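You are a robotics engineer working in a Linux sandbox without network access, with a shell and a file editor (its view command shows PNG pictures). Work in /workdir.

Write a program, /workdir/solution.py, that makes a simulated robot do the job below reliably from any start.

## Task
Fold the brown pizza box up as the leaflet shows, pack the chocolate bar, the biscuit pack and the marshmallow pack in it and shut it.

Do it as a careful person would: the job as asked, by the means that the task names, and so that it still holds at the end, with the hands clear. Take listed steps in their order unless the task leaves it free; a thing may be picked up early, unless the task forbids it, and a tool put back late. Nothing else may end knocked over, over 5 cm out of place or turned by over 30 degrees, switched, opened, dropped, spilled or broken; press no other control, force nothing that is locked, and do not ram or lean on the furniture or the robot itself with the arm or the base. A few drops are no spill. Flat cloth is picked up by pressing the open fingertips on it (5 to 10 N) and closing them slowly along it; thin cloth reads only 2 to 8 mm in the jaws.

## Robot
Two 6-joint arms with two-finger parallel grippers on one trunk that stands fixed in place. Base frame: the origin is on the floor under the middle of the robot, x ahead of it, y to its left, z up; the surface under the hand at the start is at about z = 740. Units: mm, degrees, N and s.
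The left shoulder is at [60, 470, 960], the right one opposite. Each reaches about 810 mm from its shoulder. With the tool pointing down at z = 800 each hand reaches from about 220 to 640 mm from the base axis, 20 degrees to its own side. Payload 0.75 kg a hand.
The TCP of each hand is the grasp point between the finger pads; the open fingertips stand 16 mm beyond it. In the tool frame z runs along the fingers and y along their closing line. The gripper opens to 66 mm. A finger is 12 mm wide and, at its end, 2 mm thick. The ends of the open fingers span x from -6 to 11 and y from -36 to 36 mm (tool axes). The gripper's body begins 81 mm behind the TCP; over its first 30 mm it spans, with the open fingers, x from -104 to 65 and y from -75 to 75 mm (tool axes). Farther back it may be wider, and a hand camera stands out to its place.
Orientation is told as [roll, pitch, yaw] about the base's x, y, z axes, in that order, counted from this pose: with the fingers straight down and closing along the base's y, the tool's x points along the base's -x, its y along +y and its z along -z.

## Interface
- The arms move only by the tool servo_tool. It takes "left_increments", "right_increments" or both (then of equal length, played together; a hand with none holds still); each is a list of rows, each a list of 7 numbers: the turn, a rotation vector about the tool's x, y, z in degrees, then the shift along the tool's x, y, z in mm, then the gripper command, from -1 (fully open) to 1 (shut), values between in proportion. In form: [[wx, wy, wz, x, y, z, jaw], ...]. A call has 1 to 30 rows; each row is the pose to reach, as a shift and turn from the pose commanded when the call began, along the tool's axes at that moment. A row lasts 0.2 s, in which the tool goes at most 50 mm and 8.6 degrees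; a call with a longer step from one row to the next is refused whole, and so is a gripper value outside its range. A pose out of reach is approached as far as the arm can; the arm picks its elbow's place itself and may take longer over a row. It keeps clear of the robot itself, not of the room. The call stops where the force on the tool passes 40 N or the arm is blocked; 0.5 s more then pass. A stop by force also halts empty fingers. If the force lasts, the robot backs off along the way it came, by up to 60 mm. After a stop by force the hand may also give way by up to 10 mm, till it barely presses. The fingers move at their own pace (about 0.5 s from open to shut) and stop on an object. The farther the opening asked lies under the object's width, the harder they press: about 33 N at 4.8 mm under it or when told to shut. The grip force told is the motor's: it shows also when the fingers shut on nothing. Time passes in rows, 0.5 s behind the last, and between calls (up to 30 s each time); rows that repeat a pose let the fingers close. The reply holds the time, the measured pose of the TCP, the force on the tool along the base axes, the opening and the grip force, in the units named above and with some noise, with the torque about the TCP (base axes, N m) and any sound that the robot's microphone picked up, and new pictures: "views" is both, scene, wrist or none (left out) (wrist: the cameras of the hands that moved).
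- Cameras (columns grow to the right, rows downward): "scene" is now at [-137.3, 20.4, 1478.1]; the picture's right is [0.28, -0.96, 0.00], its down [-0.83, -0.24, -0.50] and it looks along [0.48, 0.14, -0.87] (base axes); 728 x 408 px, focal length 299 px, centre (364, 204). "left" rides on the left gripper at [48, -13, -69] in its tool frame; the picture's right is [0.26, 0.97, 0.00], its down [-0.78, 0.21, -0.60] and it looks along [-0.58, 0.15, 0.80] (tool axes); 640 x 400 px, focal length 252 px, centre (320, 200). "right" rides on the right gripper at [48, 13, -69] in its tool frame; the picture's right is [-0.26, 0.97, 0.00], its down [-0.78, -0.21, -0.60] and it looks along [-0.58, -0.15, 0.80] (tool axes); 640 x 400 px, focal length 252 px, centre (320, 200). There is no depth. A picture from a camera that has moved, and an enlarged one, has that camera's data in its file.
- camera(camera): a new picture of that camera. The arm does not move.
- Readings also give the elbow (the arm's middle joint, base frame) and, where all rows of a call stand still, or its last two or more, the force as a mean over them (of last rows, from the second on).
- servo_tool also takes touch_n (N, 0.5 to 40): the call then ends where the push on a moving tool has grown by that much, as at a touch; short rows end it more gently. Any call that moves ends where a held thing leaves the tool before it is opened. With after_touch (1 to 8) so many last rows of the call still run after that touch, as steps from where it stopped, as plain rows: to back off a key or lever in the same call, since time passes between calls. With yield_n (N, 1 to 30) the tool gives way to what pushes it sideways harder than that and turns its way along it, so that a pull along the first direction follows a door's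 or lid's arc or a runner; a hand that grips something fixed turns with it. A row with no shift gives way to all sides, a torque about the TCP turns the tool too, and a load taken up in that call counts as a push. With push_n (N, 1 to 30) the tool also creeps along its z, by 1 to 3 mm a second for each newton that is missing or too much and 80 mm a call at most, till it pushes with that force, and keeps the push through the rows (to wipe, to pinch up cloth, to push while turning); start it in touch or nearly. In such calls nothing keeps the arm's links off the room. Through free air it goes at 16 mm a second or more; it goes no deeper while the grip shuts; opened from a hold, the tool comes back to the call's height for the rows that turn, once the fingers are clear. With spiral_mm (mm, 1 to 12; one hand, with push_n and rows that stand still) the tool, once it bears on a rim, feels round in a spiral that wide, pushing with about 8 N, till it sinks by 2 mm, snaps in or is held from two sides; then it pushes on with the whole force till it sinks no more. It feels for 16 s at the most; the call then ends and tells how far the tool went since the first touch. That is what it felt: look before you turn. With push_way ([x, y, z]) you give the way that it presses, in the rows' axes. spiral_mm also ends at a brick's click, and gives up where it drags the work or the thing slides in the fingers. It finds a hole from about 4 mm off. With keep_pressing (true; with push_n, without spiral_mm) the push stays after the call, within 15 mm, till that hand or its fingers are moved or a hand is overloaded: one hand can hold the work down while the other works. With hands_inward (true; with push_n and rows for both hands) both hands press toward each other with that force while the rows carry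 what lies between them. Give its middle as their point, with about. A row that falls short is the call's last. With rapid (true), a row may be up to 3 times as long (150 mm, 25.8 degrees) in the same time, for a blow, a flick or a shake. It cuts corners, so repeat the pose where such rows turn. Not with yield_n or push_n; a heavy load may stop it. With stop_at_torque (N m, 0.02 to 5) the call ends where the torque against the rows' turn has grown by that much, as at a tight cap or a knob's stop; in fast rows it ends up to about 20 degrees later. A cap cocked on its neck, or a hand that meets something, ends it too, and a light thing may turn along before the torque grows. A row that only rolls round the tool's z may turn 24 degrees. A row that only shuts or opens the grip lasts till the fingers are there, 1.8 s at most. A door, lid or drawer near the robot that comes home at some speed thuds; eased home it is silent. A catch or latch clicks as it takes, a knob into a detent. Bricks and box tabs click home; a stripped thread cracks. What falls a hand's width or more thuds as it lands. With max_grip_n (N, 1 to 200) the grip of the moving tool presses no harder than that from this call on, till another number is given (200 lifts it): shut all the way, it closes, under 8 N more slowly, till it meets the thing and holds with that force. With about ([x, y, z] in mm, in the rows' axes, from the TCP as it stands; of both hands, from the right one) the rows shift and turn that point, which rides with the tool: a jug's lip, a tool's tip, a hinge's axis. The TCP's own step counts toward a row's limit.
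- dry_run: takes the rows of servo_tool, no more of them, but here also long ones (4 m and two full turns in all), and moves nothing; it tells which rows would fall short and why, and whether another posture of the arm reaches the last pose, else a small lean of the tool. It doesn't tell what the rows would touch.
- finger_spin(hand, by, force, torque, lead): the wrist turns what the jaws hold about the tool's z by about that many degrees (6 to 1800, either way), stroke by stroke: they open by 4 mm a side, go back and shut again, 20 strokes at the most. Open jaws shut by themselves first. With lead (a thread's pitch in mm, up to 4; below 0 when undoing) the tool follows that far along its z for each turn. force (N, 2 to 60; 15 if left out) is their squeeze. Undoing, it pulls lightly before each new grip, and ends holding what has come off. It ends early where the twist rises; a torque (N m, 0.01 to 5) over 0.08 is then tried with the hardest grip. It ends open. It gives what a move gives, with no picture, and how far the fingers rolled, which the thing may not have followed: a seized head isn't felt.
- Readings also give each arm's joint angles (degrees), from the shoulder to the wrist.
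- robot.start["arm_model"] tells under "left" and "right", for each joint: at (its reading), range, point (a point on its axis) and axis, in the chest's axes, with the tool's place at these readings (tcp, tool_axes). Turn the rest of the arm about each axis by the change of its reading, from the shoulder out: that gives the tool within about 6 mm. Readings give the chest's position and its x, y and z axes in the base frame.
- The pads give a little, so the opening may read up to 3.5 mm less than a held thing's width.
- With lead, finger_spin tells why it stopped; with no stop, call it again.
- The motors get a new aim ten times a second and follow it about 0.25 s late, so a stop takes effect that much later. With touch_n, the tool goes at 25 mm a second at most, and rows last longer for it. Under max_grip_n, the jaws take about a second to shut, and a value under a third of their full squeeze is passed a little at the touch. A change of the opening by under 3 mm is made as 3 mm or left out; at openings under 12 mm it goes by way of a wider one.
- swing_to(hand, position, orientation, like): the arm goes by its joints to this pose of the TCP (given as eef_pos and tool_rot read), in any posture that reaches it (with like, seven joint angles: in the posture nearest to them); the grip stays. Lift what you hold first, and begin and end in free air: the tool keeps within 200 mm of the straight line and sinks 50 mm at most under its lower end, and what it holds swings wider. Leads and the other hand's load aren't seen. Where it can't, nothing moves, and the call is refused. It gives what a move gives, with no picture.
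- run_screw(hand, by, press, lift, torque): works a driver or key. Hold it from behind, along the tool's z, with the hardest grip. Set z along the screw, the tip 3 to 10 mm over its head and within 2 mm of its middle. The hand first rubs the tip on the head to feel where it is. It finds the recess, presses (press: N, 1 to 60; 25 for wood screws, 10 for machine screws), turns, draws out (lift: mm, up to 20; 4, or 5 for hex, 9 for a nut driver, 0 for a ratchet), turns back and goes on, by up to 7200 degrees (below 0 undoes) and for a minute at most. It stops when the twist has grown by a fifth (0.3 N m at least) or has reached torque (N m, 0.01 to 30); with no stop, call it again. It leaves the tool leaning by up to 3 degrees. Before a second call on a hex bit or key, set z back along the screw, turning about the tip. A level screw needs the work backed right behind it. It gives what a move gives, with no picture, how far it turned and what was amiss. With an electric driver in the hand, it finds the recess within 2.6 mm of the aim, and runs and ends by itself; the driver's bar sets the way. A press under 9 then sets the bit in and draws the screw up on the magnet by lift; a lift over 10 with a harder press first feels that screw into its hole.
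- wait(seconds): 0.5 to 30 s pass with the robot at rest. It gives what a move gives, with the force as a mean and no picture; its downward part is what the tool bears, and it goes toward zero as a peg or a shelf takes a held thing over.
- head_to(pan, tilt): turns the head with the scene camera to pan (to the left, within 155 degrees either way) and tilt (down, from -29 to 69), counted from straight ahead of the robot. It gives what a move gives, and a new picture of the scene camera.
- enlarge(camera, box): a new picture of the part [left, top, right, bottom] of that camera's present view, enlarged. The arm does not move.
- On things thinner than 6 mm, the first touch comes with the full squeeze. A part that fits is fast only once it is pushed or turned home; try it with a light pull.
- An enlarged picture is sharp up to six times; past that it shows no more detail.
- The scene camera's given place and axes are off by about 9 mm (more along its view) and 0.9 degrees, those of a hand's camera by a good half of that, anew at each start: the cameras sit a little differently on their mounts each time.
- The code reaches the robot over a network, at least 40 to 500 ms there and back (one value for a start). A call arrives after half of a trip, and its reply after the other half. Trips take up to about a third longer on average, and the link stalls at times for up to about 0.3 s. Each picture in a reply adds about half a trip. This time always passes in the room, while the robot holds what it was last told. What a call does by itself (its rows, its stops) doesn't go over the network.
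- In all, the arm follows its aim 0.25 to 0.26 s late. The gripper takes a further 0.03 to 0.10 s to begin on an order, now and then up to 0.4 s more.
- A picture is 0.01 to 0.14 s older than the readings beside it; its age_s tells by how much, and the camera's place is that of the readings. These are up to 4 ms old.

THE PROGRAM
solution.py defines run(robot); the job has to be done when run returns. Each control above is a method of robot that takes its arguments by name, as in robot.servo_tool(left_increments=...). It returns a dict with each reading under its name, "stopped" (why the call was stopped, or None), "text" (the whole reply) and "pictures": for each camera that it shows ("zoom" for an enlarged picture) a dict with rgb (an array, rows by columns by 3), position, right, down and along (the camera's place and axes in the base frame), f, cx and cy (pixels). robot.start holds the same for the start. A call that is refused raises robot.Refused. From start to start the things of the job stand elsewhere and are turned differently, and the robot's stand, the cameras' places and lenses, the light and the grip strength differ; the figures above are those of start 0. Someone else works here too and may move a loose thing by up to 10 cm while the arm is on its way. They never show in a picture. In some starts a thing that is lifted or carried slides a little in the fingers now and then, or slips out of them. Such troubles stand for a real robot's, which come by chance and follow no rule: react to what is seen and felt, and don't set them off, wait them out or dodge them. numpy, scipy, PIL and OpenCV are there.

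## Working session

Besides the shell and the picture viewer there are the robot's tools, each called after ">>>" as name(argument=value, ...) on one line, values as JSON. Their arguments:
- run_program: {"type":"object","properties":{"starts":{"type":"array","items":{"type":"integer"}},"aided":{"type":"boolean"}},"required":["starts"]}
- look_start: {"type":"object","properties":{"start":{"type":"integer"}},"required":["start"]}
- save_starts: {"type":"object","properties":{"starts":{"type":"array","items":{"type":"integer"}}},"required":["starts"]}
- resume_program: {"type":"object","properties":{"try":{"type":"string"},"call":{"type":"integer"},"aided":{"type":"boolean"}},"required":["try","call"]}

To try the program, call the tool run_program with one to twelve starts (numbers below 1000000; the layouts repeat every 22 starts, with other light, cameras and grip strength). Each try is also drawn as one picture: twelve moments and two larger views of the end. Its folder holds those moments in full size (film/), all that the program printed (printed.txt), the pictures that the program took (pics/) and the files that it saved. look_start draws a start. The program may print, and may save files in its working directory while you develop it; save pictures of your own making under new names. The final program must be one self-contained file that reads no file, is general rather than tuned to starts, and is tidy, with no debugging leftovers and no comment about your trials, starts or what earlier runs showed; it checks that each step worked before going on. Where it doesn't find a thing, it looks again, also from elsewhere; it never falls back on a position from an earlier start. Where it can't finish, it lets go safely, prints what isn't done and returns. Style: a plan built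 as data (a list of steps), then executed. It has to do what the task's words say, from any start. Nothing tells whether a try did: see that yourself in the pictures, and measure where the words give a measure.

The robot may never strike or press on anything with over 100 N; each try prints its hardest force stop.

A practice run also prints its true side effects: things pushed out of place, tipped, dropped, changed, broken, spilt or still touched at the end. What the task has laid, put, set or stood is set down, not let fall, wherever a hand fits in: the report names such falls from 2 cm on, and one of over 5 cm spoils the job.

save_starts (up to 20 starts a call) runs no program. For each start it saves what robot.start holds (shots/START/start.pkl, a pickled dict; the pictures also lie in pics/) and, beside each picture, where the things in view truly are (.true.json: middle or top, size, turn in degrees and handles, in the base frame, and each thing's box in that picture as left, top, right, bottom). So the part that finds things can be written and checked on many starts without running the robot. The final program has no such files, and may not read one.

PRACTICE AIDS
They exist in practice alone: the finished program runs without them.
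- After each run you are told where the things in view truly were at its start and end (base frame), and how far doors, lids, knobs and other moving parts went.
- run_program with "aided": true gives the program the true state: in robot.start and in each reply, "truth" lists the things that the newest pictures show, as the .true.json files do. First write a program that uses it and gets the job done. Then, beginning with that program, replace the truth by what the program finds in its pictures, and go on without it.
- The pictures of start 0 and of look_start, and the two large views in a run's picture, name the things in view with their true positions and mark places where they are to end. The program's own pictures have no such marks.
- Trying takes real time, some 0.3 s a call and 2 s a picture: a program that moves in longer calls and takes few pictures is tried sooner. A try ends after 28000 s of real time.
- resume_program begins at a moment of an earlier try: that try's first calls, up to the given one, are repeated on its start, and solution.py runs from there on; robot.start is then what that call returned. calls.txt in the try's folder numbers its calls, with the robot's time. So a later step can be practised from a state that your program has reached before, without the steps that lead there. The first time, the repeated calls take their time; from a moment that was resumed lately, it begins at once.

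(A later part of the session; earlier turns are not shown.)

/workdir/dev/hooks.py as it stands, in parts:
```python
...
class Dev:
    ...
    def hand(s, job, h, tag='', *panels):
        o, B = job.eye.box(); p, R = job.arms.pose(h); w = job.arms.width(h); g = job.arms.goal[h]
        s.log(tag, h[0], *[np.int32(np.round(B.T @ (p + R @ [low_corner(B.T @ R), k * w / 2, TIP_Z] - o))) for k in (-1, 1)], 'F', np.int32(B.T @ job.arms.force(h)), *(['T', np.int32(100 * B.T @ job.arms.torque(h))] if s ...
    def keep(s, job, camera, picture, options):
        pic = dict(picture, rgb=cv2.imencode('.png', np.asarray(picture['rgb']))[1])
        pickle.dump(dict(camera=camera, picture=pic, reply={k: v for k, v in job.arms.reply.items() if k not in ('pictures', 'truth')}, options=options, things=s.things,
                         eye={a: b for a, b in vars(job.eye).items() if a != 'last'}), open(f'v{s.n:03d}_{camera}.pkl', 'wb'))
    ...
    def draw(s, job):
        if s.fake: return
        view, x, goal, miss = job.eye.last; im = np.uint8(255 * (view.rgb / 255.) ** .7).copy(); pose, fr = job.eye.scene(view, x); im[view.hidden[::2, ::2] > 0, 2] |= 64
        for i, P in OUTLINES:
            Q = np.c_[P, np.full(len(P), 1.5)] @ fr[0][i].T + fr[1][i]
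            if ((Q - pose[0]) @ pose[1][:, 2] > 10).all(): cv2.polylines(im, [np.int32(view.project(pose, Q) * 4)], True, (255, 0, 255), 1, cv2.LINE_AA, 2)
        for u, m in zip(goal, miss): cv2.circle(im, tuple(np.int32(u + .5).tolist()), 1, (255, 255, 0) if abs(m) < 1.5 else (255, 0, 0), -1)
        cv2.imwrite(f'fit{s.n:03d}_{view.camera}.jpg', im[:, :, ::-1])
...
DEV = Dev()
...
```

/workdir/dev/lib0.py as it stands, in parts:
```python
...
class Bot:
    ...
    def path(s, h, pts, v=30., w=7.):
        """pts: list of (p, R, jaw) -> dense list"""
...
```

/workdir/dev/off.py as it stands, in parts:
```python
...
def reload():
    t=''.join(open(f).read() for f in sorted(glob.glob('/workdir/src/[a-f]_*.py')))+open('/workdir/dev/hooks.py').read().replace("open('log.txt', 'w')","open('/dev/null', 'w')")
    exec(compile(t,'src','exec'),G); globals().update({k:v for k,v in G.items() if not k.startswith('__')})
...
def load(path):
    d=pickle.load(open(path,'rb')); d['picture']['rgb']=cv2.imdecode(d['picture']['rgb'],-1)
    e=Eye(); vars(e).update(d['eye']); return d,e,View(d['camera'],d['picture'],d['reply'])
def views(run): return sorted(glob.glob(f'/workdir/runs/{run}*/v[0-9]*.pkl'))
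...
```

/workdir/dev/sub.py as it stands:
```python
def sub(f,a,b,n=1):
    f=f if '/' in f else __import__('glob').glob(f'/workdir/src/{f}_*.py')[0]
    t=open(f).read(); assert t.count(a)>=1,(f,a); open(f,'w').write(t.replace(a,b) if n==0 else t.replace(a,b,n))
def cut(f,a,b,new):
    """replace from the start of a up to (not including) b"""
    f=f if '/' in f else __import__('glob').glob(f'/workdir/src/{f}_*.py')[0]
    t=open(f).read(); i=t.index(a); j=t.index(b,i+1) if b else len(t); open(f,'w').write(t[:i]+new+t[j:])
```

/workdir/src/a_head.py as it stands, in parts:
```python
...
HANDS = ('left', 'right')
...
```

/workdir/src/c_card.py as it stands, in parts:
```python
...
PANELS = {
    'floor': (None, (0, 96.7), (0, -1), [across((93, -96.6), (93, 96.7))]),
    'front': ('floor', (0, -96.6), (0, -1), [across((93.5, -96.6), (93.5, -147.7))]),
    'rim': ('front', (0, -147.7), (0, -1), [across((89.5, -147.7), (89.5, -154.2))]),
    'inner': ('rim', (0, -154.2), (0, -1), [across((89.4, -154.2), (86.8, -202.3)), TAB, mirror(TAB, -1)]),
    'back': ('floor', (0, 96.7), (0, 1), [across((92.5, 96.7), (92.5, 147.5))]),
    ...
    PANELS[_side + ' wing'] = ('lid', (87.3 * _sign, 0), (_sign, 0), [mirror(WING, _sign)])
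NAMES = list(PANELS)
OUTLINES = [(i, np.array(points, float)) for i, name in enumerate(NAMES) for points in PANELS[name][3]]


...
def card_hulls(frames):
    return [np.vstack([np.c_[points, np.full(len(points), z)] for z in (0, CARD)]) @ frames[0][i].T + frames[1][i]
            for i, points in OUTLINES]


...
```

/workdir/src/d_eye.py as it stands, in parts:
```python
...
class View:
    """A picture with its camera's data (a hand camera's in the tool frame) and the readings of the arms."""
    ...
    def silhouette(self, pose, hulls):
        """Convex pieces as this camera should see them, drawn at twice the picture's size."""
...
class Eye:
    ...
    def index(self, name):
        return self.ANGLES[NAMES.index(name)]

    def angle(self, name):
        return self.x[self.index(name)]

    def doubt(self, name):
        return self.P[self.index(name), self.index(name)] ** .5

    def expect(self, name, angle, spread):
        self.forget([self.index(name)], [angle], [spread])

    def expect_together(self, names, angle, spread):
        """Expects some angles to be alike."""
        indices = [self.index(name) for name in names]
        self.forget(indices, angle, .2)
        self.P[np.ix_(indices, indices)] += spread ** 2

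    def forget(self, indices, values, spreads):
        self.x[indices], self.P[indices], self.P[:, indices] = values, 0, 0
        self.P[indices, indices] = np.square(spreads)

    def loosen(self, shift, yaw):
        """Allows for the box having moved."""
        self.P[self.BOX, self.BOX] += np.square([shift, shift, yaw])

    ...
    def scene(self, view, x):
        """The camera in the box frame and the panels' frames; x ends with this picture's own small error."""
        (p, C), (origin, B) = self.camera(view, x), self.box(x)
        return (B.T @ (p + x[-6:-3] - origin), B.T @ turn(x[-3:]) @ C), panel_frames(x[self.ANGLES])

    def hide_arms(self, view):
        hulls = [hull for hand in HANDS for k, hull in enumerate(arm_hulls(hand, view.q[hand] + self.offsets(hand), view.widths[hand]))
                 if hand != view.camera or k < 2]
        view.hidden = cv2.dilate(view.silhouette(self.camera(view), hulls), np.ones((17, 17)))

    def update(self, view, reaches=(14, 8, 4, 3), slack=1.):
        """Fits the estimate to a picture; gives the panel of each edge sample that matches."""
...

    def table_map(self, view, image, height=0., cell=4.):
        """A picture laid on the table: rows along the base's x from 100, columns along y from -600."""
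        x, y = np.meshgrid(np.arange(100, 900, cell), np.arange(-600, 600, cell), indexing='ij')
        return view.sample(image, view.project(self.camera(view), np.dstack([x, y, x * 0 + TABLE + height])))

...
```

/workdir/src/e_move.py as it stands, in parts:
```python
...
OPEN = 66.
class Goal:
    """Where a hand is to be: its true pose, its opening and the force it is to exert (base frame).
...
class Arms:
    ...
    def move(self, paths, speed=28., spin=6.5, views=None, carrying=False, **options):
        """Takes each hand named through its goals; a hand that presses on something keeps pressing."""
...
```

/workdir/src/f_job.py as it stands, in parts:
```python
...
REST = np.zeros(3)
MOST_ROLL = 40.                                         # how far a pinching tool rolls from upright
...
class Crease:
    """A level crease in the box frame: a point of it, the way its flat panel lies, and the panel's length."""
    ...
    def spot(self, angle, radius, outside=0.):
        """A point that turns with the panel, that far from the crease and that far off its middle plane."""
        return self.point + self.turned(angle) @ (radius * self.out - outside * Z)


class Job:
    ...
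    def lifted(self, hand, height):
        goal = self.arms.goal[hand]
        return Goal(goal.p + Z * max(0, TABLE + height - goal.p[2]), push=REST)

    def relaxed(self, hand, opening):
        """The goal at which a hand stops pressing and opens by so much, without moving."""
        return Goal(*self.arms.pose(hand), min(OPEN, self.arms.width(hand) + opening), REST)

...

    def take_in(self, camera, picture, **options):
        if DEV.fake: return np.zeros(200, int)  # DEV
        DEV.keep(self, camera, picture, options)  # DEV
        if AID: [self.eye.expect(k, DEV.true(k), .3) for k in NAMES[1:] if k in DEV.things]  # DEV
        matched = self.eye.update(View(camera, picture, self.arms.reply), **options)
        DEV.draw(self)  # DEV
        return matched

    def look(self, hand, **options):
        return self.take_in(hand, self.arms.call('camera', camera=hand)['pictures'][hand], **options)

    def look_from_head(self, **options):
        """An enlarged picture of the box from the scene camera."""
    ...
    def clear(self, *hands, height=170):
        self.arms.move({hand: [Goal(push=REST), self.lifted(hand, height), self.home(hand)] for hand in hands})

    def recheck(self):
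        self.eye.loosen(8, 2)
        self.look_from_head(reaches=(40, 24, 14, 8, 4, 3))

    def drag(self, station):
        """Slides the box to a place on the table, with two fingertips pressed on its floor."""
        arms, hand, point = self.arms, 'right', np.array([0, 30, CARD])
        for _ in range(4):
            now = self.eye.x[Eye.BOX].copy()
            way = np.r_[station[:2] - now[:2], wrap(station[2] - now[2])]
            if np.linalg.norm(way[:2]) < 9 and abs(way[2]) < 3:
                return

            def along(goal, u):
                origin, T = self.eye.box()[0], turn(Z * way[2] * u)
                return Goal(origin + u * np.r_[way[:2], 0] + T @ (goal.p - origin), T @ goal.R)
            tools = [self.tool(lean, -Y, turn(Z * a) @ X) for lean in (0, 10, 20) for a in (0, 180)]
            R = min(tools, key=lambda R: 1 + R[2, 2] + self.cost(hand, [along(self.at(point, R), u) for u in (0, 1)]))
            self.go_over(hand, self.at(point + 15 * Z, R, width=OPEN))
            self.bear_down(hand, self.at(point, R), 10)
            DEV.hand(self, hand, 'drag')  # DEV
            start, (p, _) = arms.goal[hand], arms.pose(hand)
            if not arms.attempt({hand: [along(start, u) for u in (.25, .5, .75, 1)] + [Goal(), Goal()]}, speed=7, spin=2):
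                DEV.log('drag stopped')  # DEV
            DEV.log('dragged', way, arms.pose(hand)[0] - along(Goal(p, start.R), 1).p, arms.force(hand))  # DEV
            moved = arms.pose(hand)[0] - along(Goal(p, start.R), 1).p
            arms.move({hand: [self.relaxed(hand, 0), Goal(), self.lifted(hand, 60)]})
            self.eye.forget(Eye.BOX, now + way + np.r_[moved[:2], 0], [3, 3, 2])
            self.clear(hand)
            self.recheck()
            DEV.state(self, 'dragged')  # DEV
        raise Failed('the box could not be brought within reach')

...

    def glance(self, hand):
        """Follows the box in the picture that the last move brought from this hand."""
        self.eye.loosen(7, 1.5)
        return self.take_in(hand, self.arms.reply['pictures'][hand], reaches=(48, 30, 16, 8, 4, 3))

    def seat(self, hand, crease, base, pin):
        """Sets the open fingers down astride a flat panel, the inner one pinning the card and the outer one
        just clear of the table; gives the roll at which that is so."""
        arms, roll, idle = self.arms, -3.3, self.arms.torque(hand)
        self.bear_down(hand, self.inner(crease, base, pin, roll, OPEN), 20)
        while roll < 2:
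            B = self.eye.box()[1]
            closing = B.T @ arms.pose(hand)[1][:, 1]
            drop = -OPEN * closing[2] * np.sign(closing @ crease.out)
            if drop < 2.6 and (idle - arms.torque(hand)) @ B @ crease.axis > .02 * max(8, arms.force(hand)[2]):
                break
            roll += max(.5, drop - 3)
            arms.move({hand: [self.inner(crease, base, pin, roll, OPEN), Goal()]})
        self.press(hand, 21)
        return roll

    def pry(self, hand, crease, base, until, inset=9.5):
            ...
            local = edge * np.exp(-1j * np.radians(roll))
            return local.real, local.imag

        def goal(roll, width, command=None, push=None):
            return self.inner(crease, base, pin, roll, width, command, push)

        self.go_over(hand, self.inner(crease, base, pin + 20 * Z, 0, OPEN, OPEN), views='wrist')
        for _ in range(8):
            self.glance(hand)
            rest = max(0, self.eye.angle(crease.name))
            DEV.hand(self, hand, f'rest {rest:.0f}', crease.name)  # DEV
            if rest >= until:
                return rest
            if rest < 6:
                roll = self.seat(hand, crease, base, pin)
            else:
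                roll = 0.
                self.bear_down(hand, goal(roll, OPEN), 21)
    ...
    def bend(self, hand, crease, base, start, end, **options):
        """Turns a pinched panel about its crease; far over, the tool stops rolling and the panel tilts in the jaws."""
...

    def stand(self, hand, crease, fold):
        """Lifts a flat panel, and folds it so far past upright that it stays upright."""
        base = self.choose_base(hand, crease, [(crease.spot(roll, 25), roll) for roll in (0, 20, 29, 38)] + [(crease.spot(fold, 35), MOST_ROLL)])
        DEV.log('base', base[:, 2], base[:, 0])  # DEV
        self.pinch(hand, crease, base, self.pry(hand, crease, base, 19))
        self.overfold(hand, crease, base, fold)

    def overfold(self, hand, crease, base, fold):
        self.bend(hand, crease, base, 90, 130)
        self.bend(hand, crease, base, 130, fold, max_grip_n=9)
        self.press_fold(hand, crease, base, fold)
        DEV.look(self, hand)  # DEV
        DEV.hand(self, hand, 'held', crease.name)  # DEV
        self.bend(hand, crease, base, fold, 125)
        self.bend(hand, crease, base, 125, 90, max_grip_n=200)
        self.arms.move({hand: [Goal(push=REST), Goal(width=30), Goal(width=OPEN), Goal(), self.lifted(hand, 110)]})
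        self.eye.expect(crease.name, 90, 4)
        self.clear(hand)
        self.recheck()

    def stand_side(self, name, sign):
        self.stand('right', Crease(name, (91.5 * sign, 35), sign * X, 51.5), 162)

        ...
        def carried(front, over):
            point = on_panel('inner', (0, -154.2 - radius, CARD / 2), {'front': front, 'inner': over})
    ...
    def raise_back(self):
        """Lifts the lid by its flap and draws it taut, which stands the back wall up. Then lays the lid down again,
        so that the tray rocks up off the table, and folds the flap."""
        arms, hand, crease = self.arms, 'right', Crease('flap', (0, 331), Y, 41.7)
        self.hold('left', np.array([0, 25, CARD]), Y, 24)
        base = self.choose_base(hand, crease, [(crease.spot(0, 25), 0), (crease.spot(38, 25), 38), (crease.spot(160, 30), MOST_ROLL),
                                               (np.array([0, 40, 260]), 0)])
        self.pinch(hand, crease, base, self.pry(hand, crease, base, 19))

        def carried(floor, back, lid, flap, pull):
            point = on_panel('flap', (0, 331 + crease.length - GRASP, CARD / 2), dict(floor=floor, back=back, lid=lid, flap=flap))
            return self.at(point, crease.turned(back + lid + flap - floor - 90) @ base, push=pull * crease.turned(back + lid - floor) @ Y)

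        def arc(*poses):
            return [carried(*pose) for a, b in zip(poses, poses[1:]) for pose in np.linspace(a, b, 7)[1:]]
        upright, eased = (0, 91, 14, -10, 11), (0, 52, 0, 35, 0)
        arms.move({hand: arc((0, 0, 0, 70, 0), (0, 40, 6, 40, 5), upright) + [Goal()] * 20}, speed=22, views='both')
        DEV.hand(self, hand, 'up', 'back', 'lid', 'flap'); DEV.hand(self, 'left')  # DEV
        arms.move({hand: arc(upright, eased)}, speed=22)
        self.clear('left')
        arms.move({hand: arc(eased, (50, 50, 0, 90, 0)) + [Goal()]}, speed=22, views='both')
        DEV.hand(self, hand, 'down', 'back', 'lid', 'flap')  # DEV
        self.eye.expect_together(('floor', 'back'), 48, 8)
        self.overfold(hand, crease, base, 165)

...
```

View /workdir/tmp/a.png

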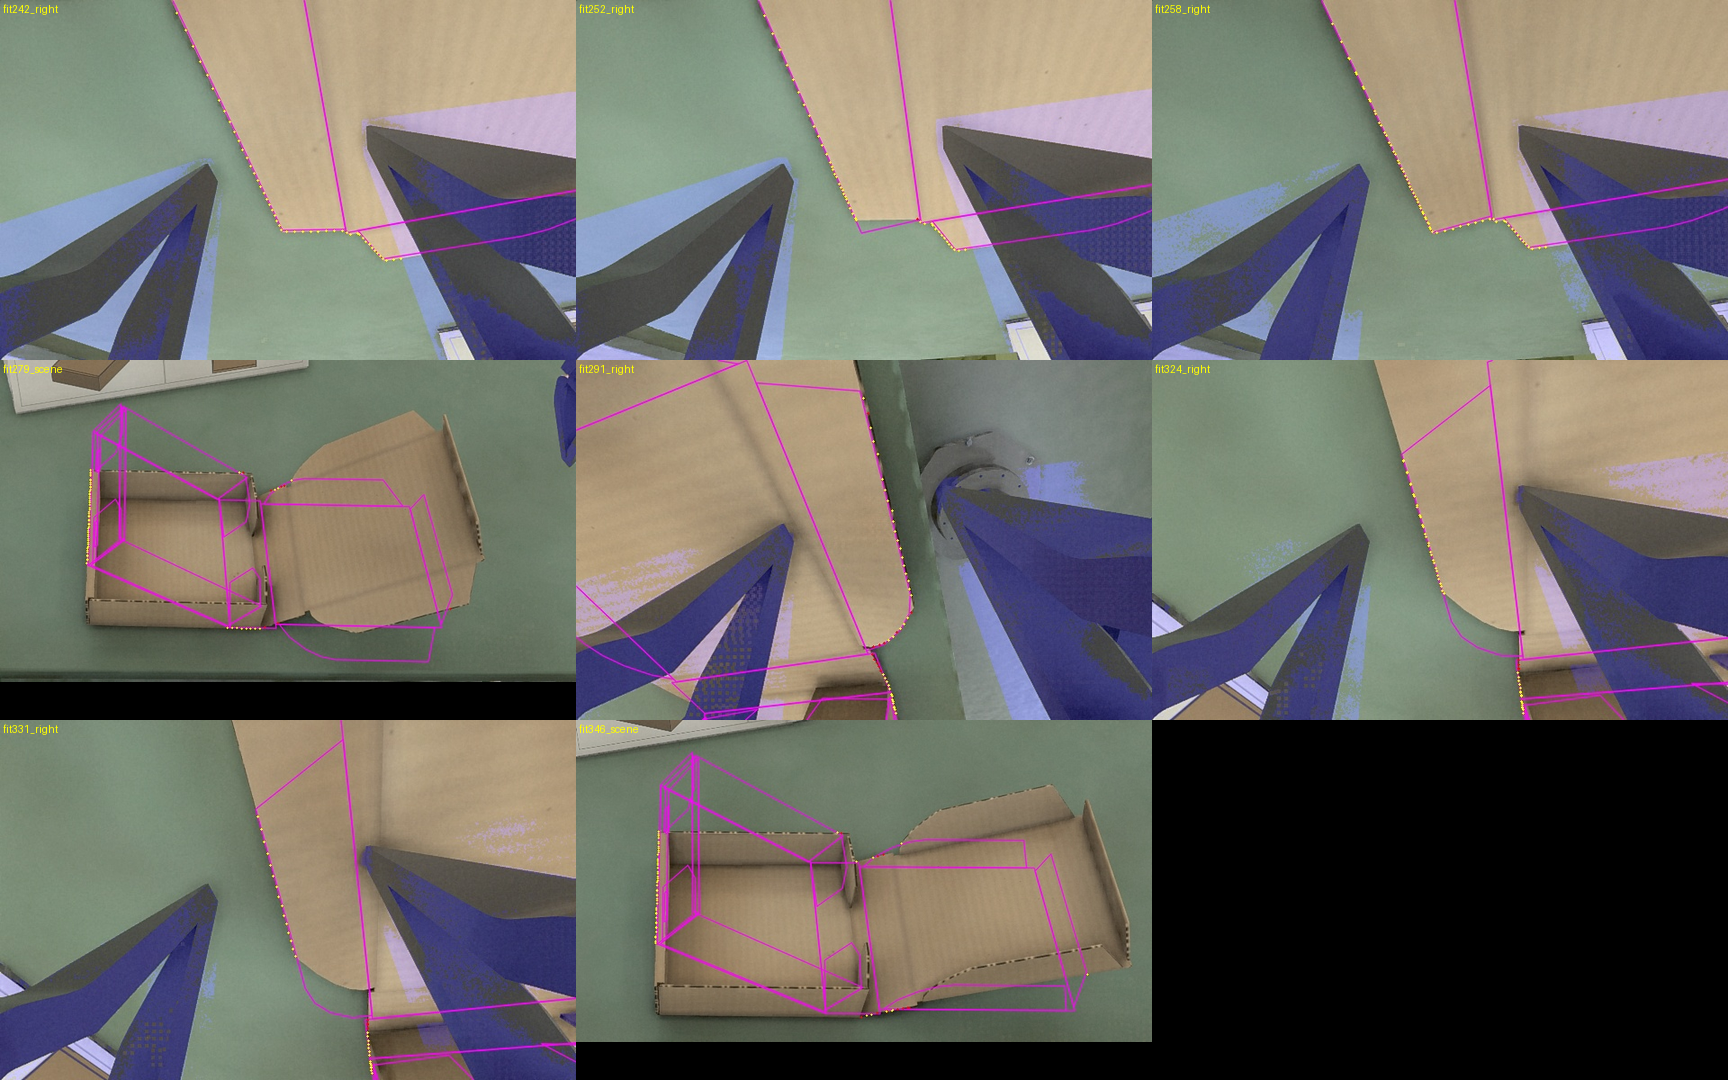

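```bash
cd /workdir
cat > /tmp/ed.py <<'E'
import sys; sys.path.insert(0,'/workdir/dev')
from sub import *
cut('d','''    def expect_together''','''    def forget(self''','')
cut('d','''    def table_map''','''    def table_map'''''[:0]+'''        """A picture laid on''','''    def overlap(self, view, x):
        """How much of the box's outline, as it should be seen, is filled with card."""
        pose, frames = self.scene(view, np.r_[x, np.zeros(6)])
        return (view.tone * (view.silhouette(pose, card_hulls(frames)) > view.hidden)[::2, ::2]).sum()

    def search(self, view, names, shift):
        """Tries the box in many places and these creases at many angles, for a start from which a fit succeeds."""
        self.hide_arms(view)
        steps = [(self.index(name), np.arange(*SWING.get(name, (-5, 125)), 5.), 0) for name in names]
        steps += [(i, np.linspace(-span, span, 13), 1) for i, span in zip(self.BOX, (shift, shift, shift / 4))]
        for _ in range(3):
            for i, values, relative in steps:
                tries = np.tile(self.x, (len(values) + 1, 1))
                tries[1:, i] = values + relative * self.x[i]
                self.x = max(tries, key=lambda x: self.overlap(view, x) - .5 * abs(x[i] - self.x[i]))

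    def table_map(self, view, image, height=0., cell=4.):
''')
sub('c',"NAMES = list(PANELS)\n","NAMES = list(PANELS)\nSWING = {name: (-60, 110) for name in NAMES if 'ear' in name} | {'lid': (-25, 95), 'back': (0, 95), 'front': (0, 95), 'rim': (0, 95)}\n")
cut('f','''        upright, eased = (0, 91''',None,'''        upright, flat = (91, 14, -10, 11), (0, 0, 55, 9)
        arms.move({hand: arc((0, 0, 60, 0), (40, 6, 40, 5), upright) + [Goal()] * 3}, speed=22)
        DEV.look(self, hand); DEV.hand(self, hand, 'up', 'back', 'lid', 'flap')  # DEV
        arms.move({hand: arc(upright, (45, 0, 35, 2), flat)}, speed=22)
        arms.move({hand: [Goal(push=arms.goal[hand].push - 5 * Z)] + [Goal()] * 29})
        DEV.look(self, hand); DEV.hand(self, hand, 'down', 'back', 'lid', 'flap'); DEV.hand(self, 'left')  # DEV
        arms.move({hand: [self.relaxed(hand, 0), Goal(width=40), Goal(), Goal(), self.lifted(hand, 110)]})
        self.clear(*HANDS)
        self.eye.expect('back', 5, 6)
        self.eye.expect('lid', -6, 6)
        self.eye.expect('flap', 30, 10)
        self.recheck('back', 'lid', 'flap')

    def stand_flap(self):
        self.stand('right', Crease('flap', (0, 331), Y, 41.7), 166, 108)

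    def stand_wing(self, name, sign):
        self.stand('right', Crease(name, (87.3 * sign, 272), sign * X, 43.2), 166, 104)
''')
sub('f','''        """Lifts the lid by its flap and draws it taut, which stands the back wall up. Then lays the lid down again,
        so that the tray rocks up off the table, and folds the flap."""''','''        """Lifts the lid by its flap and draws it taut, which stands the back wall up; then lays it out again."""''')
sub('f','''[(crease.spot(0, 25), 0), (crease.spot(38, 25), 38), (crease.spot(160, 30), MOST_ROLL),
                                               (np.array([0, 40, 260]), 0)])''','''[(crease.spot(0, 25), 0), (crease.spot(38, 25), 38), (crease.spot(55, 30), -35),
                                               (np.array([0, 40, 260]), 0)])''')
sub('f',"def carried(floor, back, lid, flap, pull):","def carried(back, lid, flap, pull):")
sub('f',"dict(floor=floor, back=back","dict(back=back")
sub('f',"back + lid + flap - floor - 90","back + lid + flap - 90")
sub('f',"back + lid - floor)","back + lid)")
sub('f',"def stand(self, hand, crease, fold):","def stand(self, hand, crease, fold, rest):")
sub('f','''        self.overfold(hand, crease, base, fold)

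    def overfold(self, hand, crease, base, fold):
''','')
cut('f','''        self.bend(hand, crease, base, 125, 90, max_grip_n=200)''','''    def stand_side''','''        self.bend(hand, crease, base, 125, rest, max_grip_n=200)
        self.arms.move({hand: [Goal(push=REST), Goal(width=30), Goal(width=OPEN), Goal(), self.lifted(hand, 110)]})
        self.eye.expect(crease.name, 95, 6)
        self.clear(hand)
        self.recheck(crease.name)

''')
sub('f',"sign * X, 51.5), 162)","sign * X, 51.5), 162, 90)")
cut('f','''    def recheck(self):''','''    def drag''','''    def recheck(self, *names):
        """Follows the box, and the creases named, in a picture from the head."""
        self.eye.loosen(8, 2)
        self.look_from_head(search=(names, 24), reaches=(24, 14, 8, 4, 3))

''')
cut('f','''    def take_in(self''','''        DEV.draw(self)''','''    def take_in(self, camera, picture, search=None, **options):
        if DEV.fake: return np.zeros(200, int)  # DEV
        DEV.keep(self, camera, picture, dict(options, search=search))  # DEV
        view = View(camera, picture, self.arms.reply)
        if search:
            self.eye.search(view, *search)
        matched = self.eye.update(view, **options)
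''')
cut('f','''    def glance(self, hand):''','''    def seat''','''    def glance(self, hand, *names):
        """Follows the box, and the creases named, in the picture that the last move brought from this hand."""
        self.eye.loosen(7, 1.5)
        return self.take_in(hand, self.arms.reply['pictures'][hand], search=(names, 15), reaches=(30, 16, 8, 4, 3))

''')
sub('f','''            self.glance(hand)
            rest = max''','''            self.glance(hand, crease.name)
            rest = max''')
E
python3 /tmp/ed.py; grep -n "def table_map" -A3 src/d_eye.py
cat > /tmp/t.py <<'E'
import sys,time; sys.path.insert(0,'/workdir/dev')
from off import *
def truth(d,k):
    t=d['things']; return t[k]['now'] if k in t and 'now' in t[k] else np.nan
for run,names in (('058',{242:'flap',252:'flap',258:'flap'}),('054',{190:'inner',199:'inner',207:'inner'}),('051',None),('050',None)):
  for f in views(run):
    n=int(f.split('/')[-1][1:4])
    if 'scene' in f or (names and n not in names): continue
    d,e,v=load(f); k=names[n] if names else ('left side' if truth(d,'right side')>60 else 'right side')
    if truth(d,k)>45: continue
    out=[]
    for prior in (0,15,30):
        d,e,v=load(f); e.expect(k,prior,10); t=time.time(); e.search(v,[k],15); a=e.angle(k); e.update(v,(30,16,8,4,3)); out.append(f'{a:.0f}>{e.angle(k):.1f}~{e.doubt(k):.1f} {e.x[e.BOX]} {e.share:.2f}')
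    print(run,n,k,truth(d,k),d['things']['brown pizza box']['centre'][:2],*out,round(time.time()-t,1))
E
python3 /tmp/t.py
```

```text
222:    def table_map(self, view, image, height=0., cell=4.):
223-        """A picture laid on the table: rows along the base's x from 100, columns along y from -600."""
224-        x, y = np.meshgrid(np.arange(100, 900, cell), np.arange(-600, 600, cell), indexing='ij')
225-        return view.sample(image, view.project(self.camera(view), np.dstack([x, y, x * 0 + TABLE + height])))
058 242 flap 0.2 [396.0, -52.0] -5>-0.1~1.9 [397.3 -56.5 180.1] 1.00 -5>-0.1~1.9 [397.3 -56.5 180.1] 1.00 -5>-0.1~1.9 [397.3 -56.5 180.1] 1.00 0.4
058 252 flap 0.7 [396.0, -51.0] 0>0.8~2.0 [397.5 -55.5 180.1] 1.00 0>0.8~2.0 [397.5 -55.5 180.1] 1.00 0>0.8~2.0 [397.5 -55.5 180.1] 1.00 0.4
058 258 flap 18.4 [396.0, -51.0] 15>19.3~2.0 [397.2 -55.7 180.2] 1.00 15>19.3~2.0 [397.2 -55.7 180.2] 1.00 15>19.3~2.0 [397.2 -55.7 180.2] 1.00 0.4
054 190 inner 0.0 [398.0, -54.0] 0>-0.1~1.5 [399.1 -56.9 180.6] 0.98 0>-0.1~1.5 [399.1 -56.9 180.6] 0.98 0>-0.1~1.5 [399.1 -56.9 180.6] 0.98 0.4
054 199 inner 10.4 [398.0, -55.0] 10>10.8~1.3 [399.4 -57.  180.7] 0.93 10>10.8~1.3 [399.4 -57.  180.7] 0.93 10>10.8~1.3 [399.4 -57.  180.7] 0.93 0.4
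054 207 inner 21.5 [399.0, -55.0] 25>22.9~1.3 [400.  -57.6 180.5] 0.91 25>22.9~1.3 [400.  -57.6 180.5] 0.91 25>22.9~1.3 [400.  -57.6 180.5] 0.91 0.4
051 11 right side 0.0 [388.0, -53.0] 0>-0.2~3.7 [390.6 -53.6 184. ] 0.73 0>-0.2~3.7 [390.6 -53.6 184. ] 0.73 0>-0.2~3.7 [390.6 -53.6 184. ] 0.73 0.4
051 21 right side 8.4 [385.0, -54.0] 15>12.7~5.5 [388.4 -51.7 184.2] 0.76 15>12.7~5.5 [388.4 -51.7 184.2] 0.76 15>12.7~5.5 [388.4 -51.7 184.2] 0.76 0.4
051 29 right side 21.7 [386.0, -55.0] 20>21.0~3.6 [388.8 -56.  183.8] 0.79 20>21.0~3.6 [388.8 -56.  183.8] 0.79 20>21.0~3.6 [388.8 -56.  183.8] 0.79 0.4
051 51 left side 1.2 [386.0, -55.0] -5>1.0~1.6 [386.8 -60.9 183.8] 1.00 -5>1.0~1.6 [386.8 -60.9 183.8] 1.00 -5>1.0~1.6 [386.8 -60.9 183.8] 1.00 0.4
051 61 left side 12.3 [379.0, -58.0] 55>46.1~3.9 [383.1 -66.3 184.1] 0.56 55>46.1~3.9 [383.1 -66.3 184.1] 0.56 55>46.1~3.9 [383.1 -66.3 184.1] 0.56 0.4
051 67 left side 20.5 [369.0, -62.0] 55>44.5~3.7 [373.7 -71.8 182.9] 0.56 55>44.5~3.7 [373.7 -71.8 182.9] 0.56 55>44.5~3.7 [373.7 -71.8 182.9] 0.56 0.4
050 66 left side 1.2 [398.0, -42.0] 15>8.6~3.8 [399.4 -46.1 184.1] 0.98 15>8.6~3.8 [399.4 -46.1 184.1] 0.98 15>8.6~3.8 [399.4 -46.1 184.1] 0.98 0.4
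050 82 left side 1.2 [393.0, -43.0] 35>34.3~6.7 [399.9 -33.6 183.5] 0.96 35>34.3~6.7 [399.9 -33.6 183.5] 0.96 35>34.3~6.7 [399.9 -33.6 183.5] 0.96 0.4
050 96 left side 1.3 [389.0, -42.0] 30>29.7~7.6 [394.2 -36.2 182.9] 1.00 30>29.7~7.6 [394.2 -36.2 182.9] 1.00 30>29.7~7.6 [394.2 -36.2 182.9] 1.00 0.4
050 112 left side 1.1 [387.0, -42.0] 25>25.0~8.2 [390.7 -41.3 182.6] 0.97 25>25.0~8.2 [390.7 -41.3 182.6] 0.97 25>25.0~8.2 [390.7 -41.3 182.6] 0.97 0.4
```

```bash
cd /workdir && ls && wc -l src/*.py
```

```text
L
__pycache__
build.py
dev
mk.sh
pics
runs
shots
solution.py
src
start0
tmp
   48 src/a_head.py
   64 src/b_arm.py
   87 src/c_card.py
  243 src/d_eye.py
  126 src/e_move.py
  523 src/f_job.py
 1091 total
```

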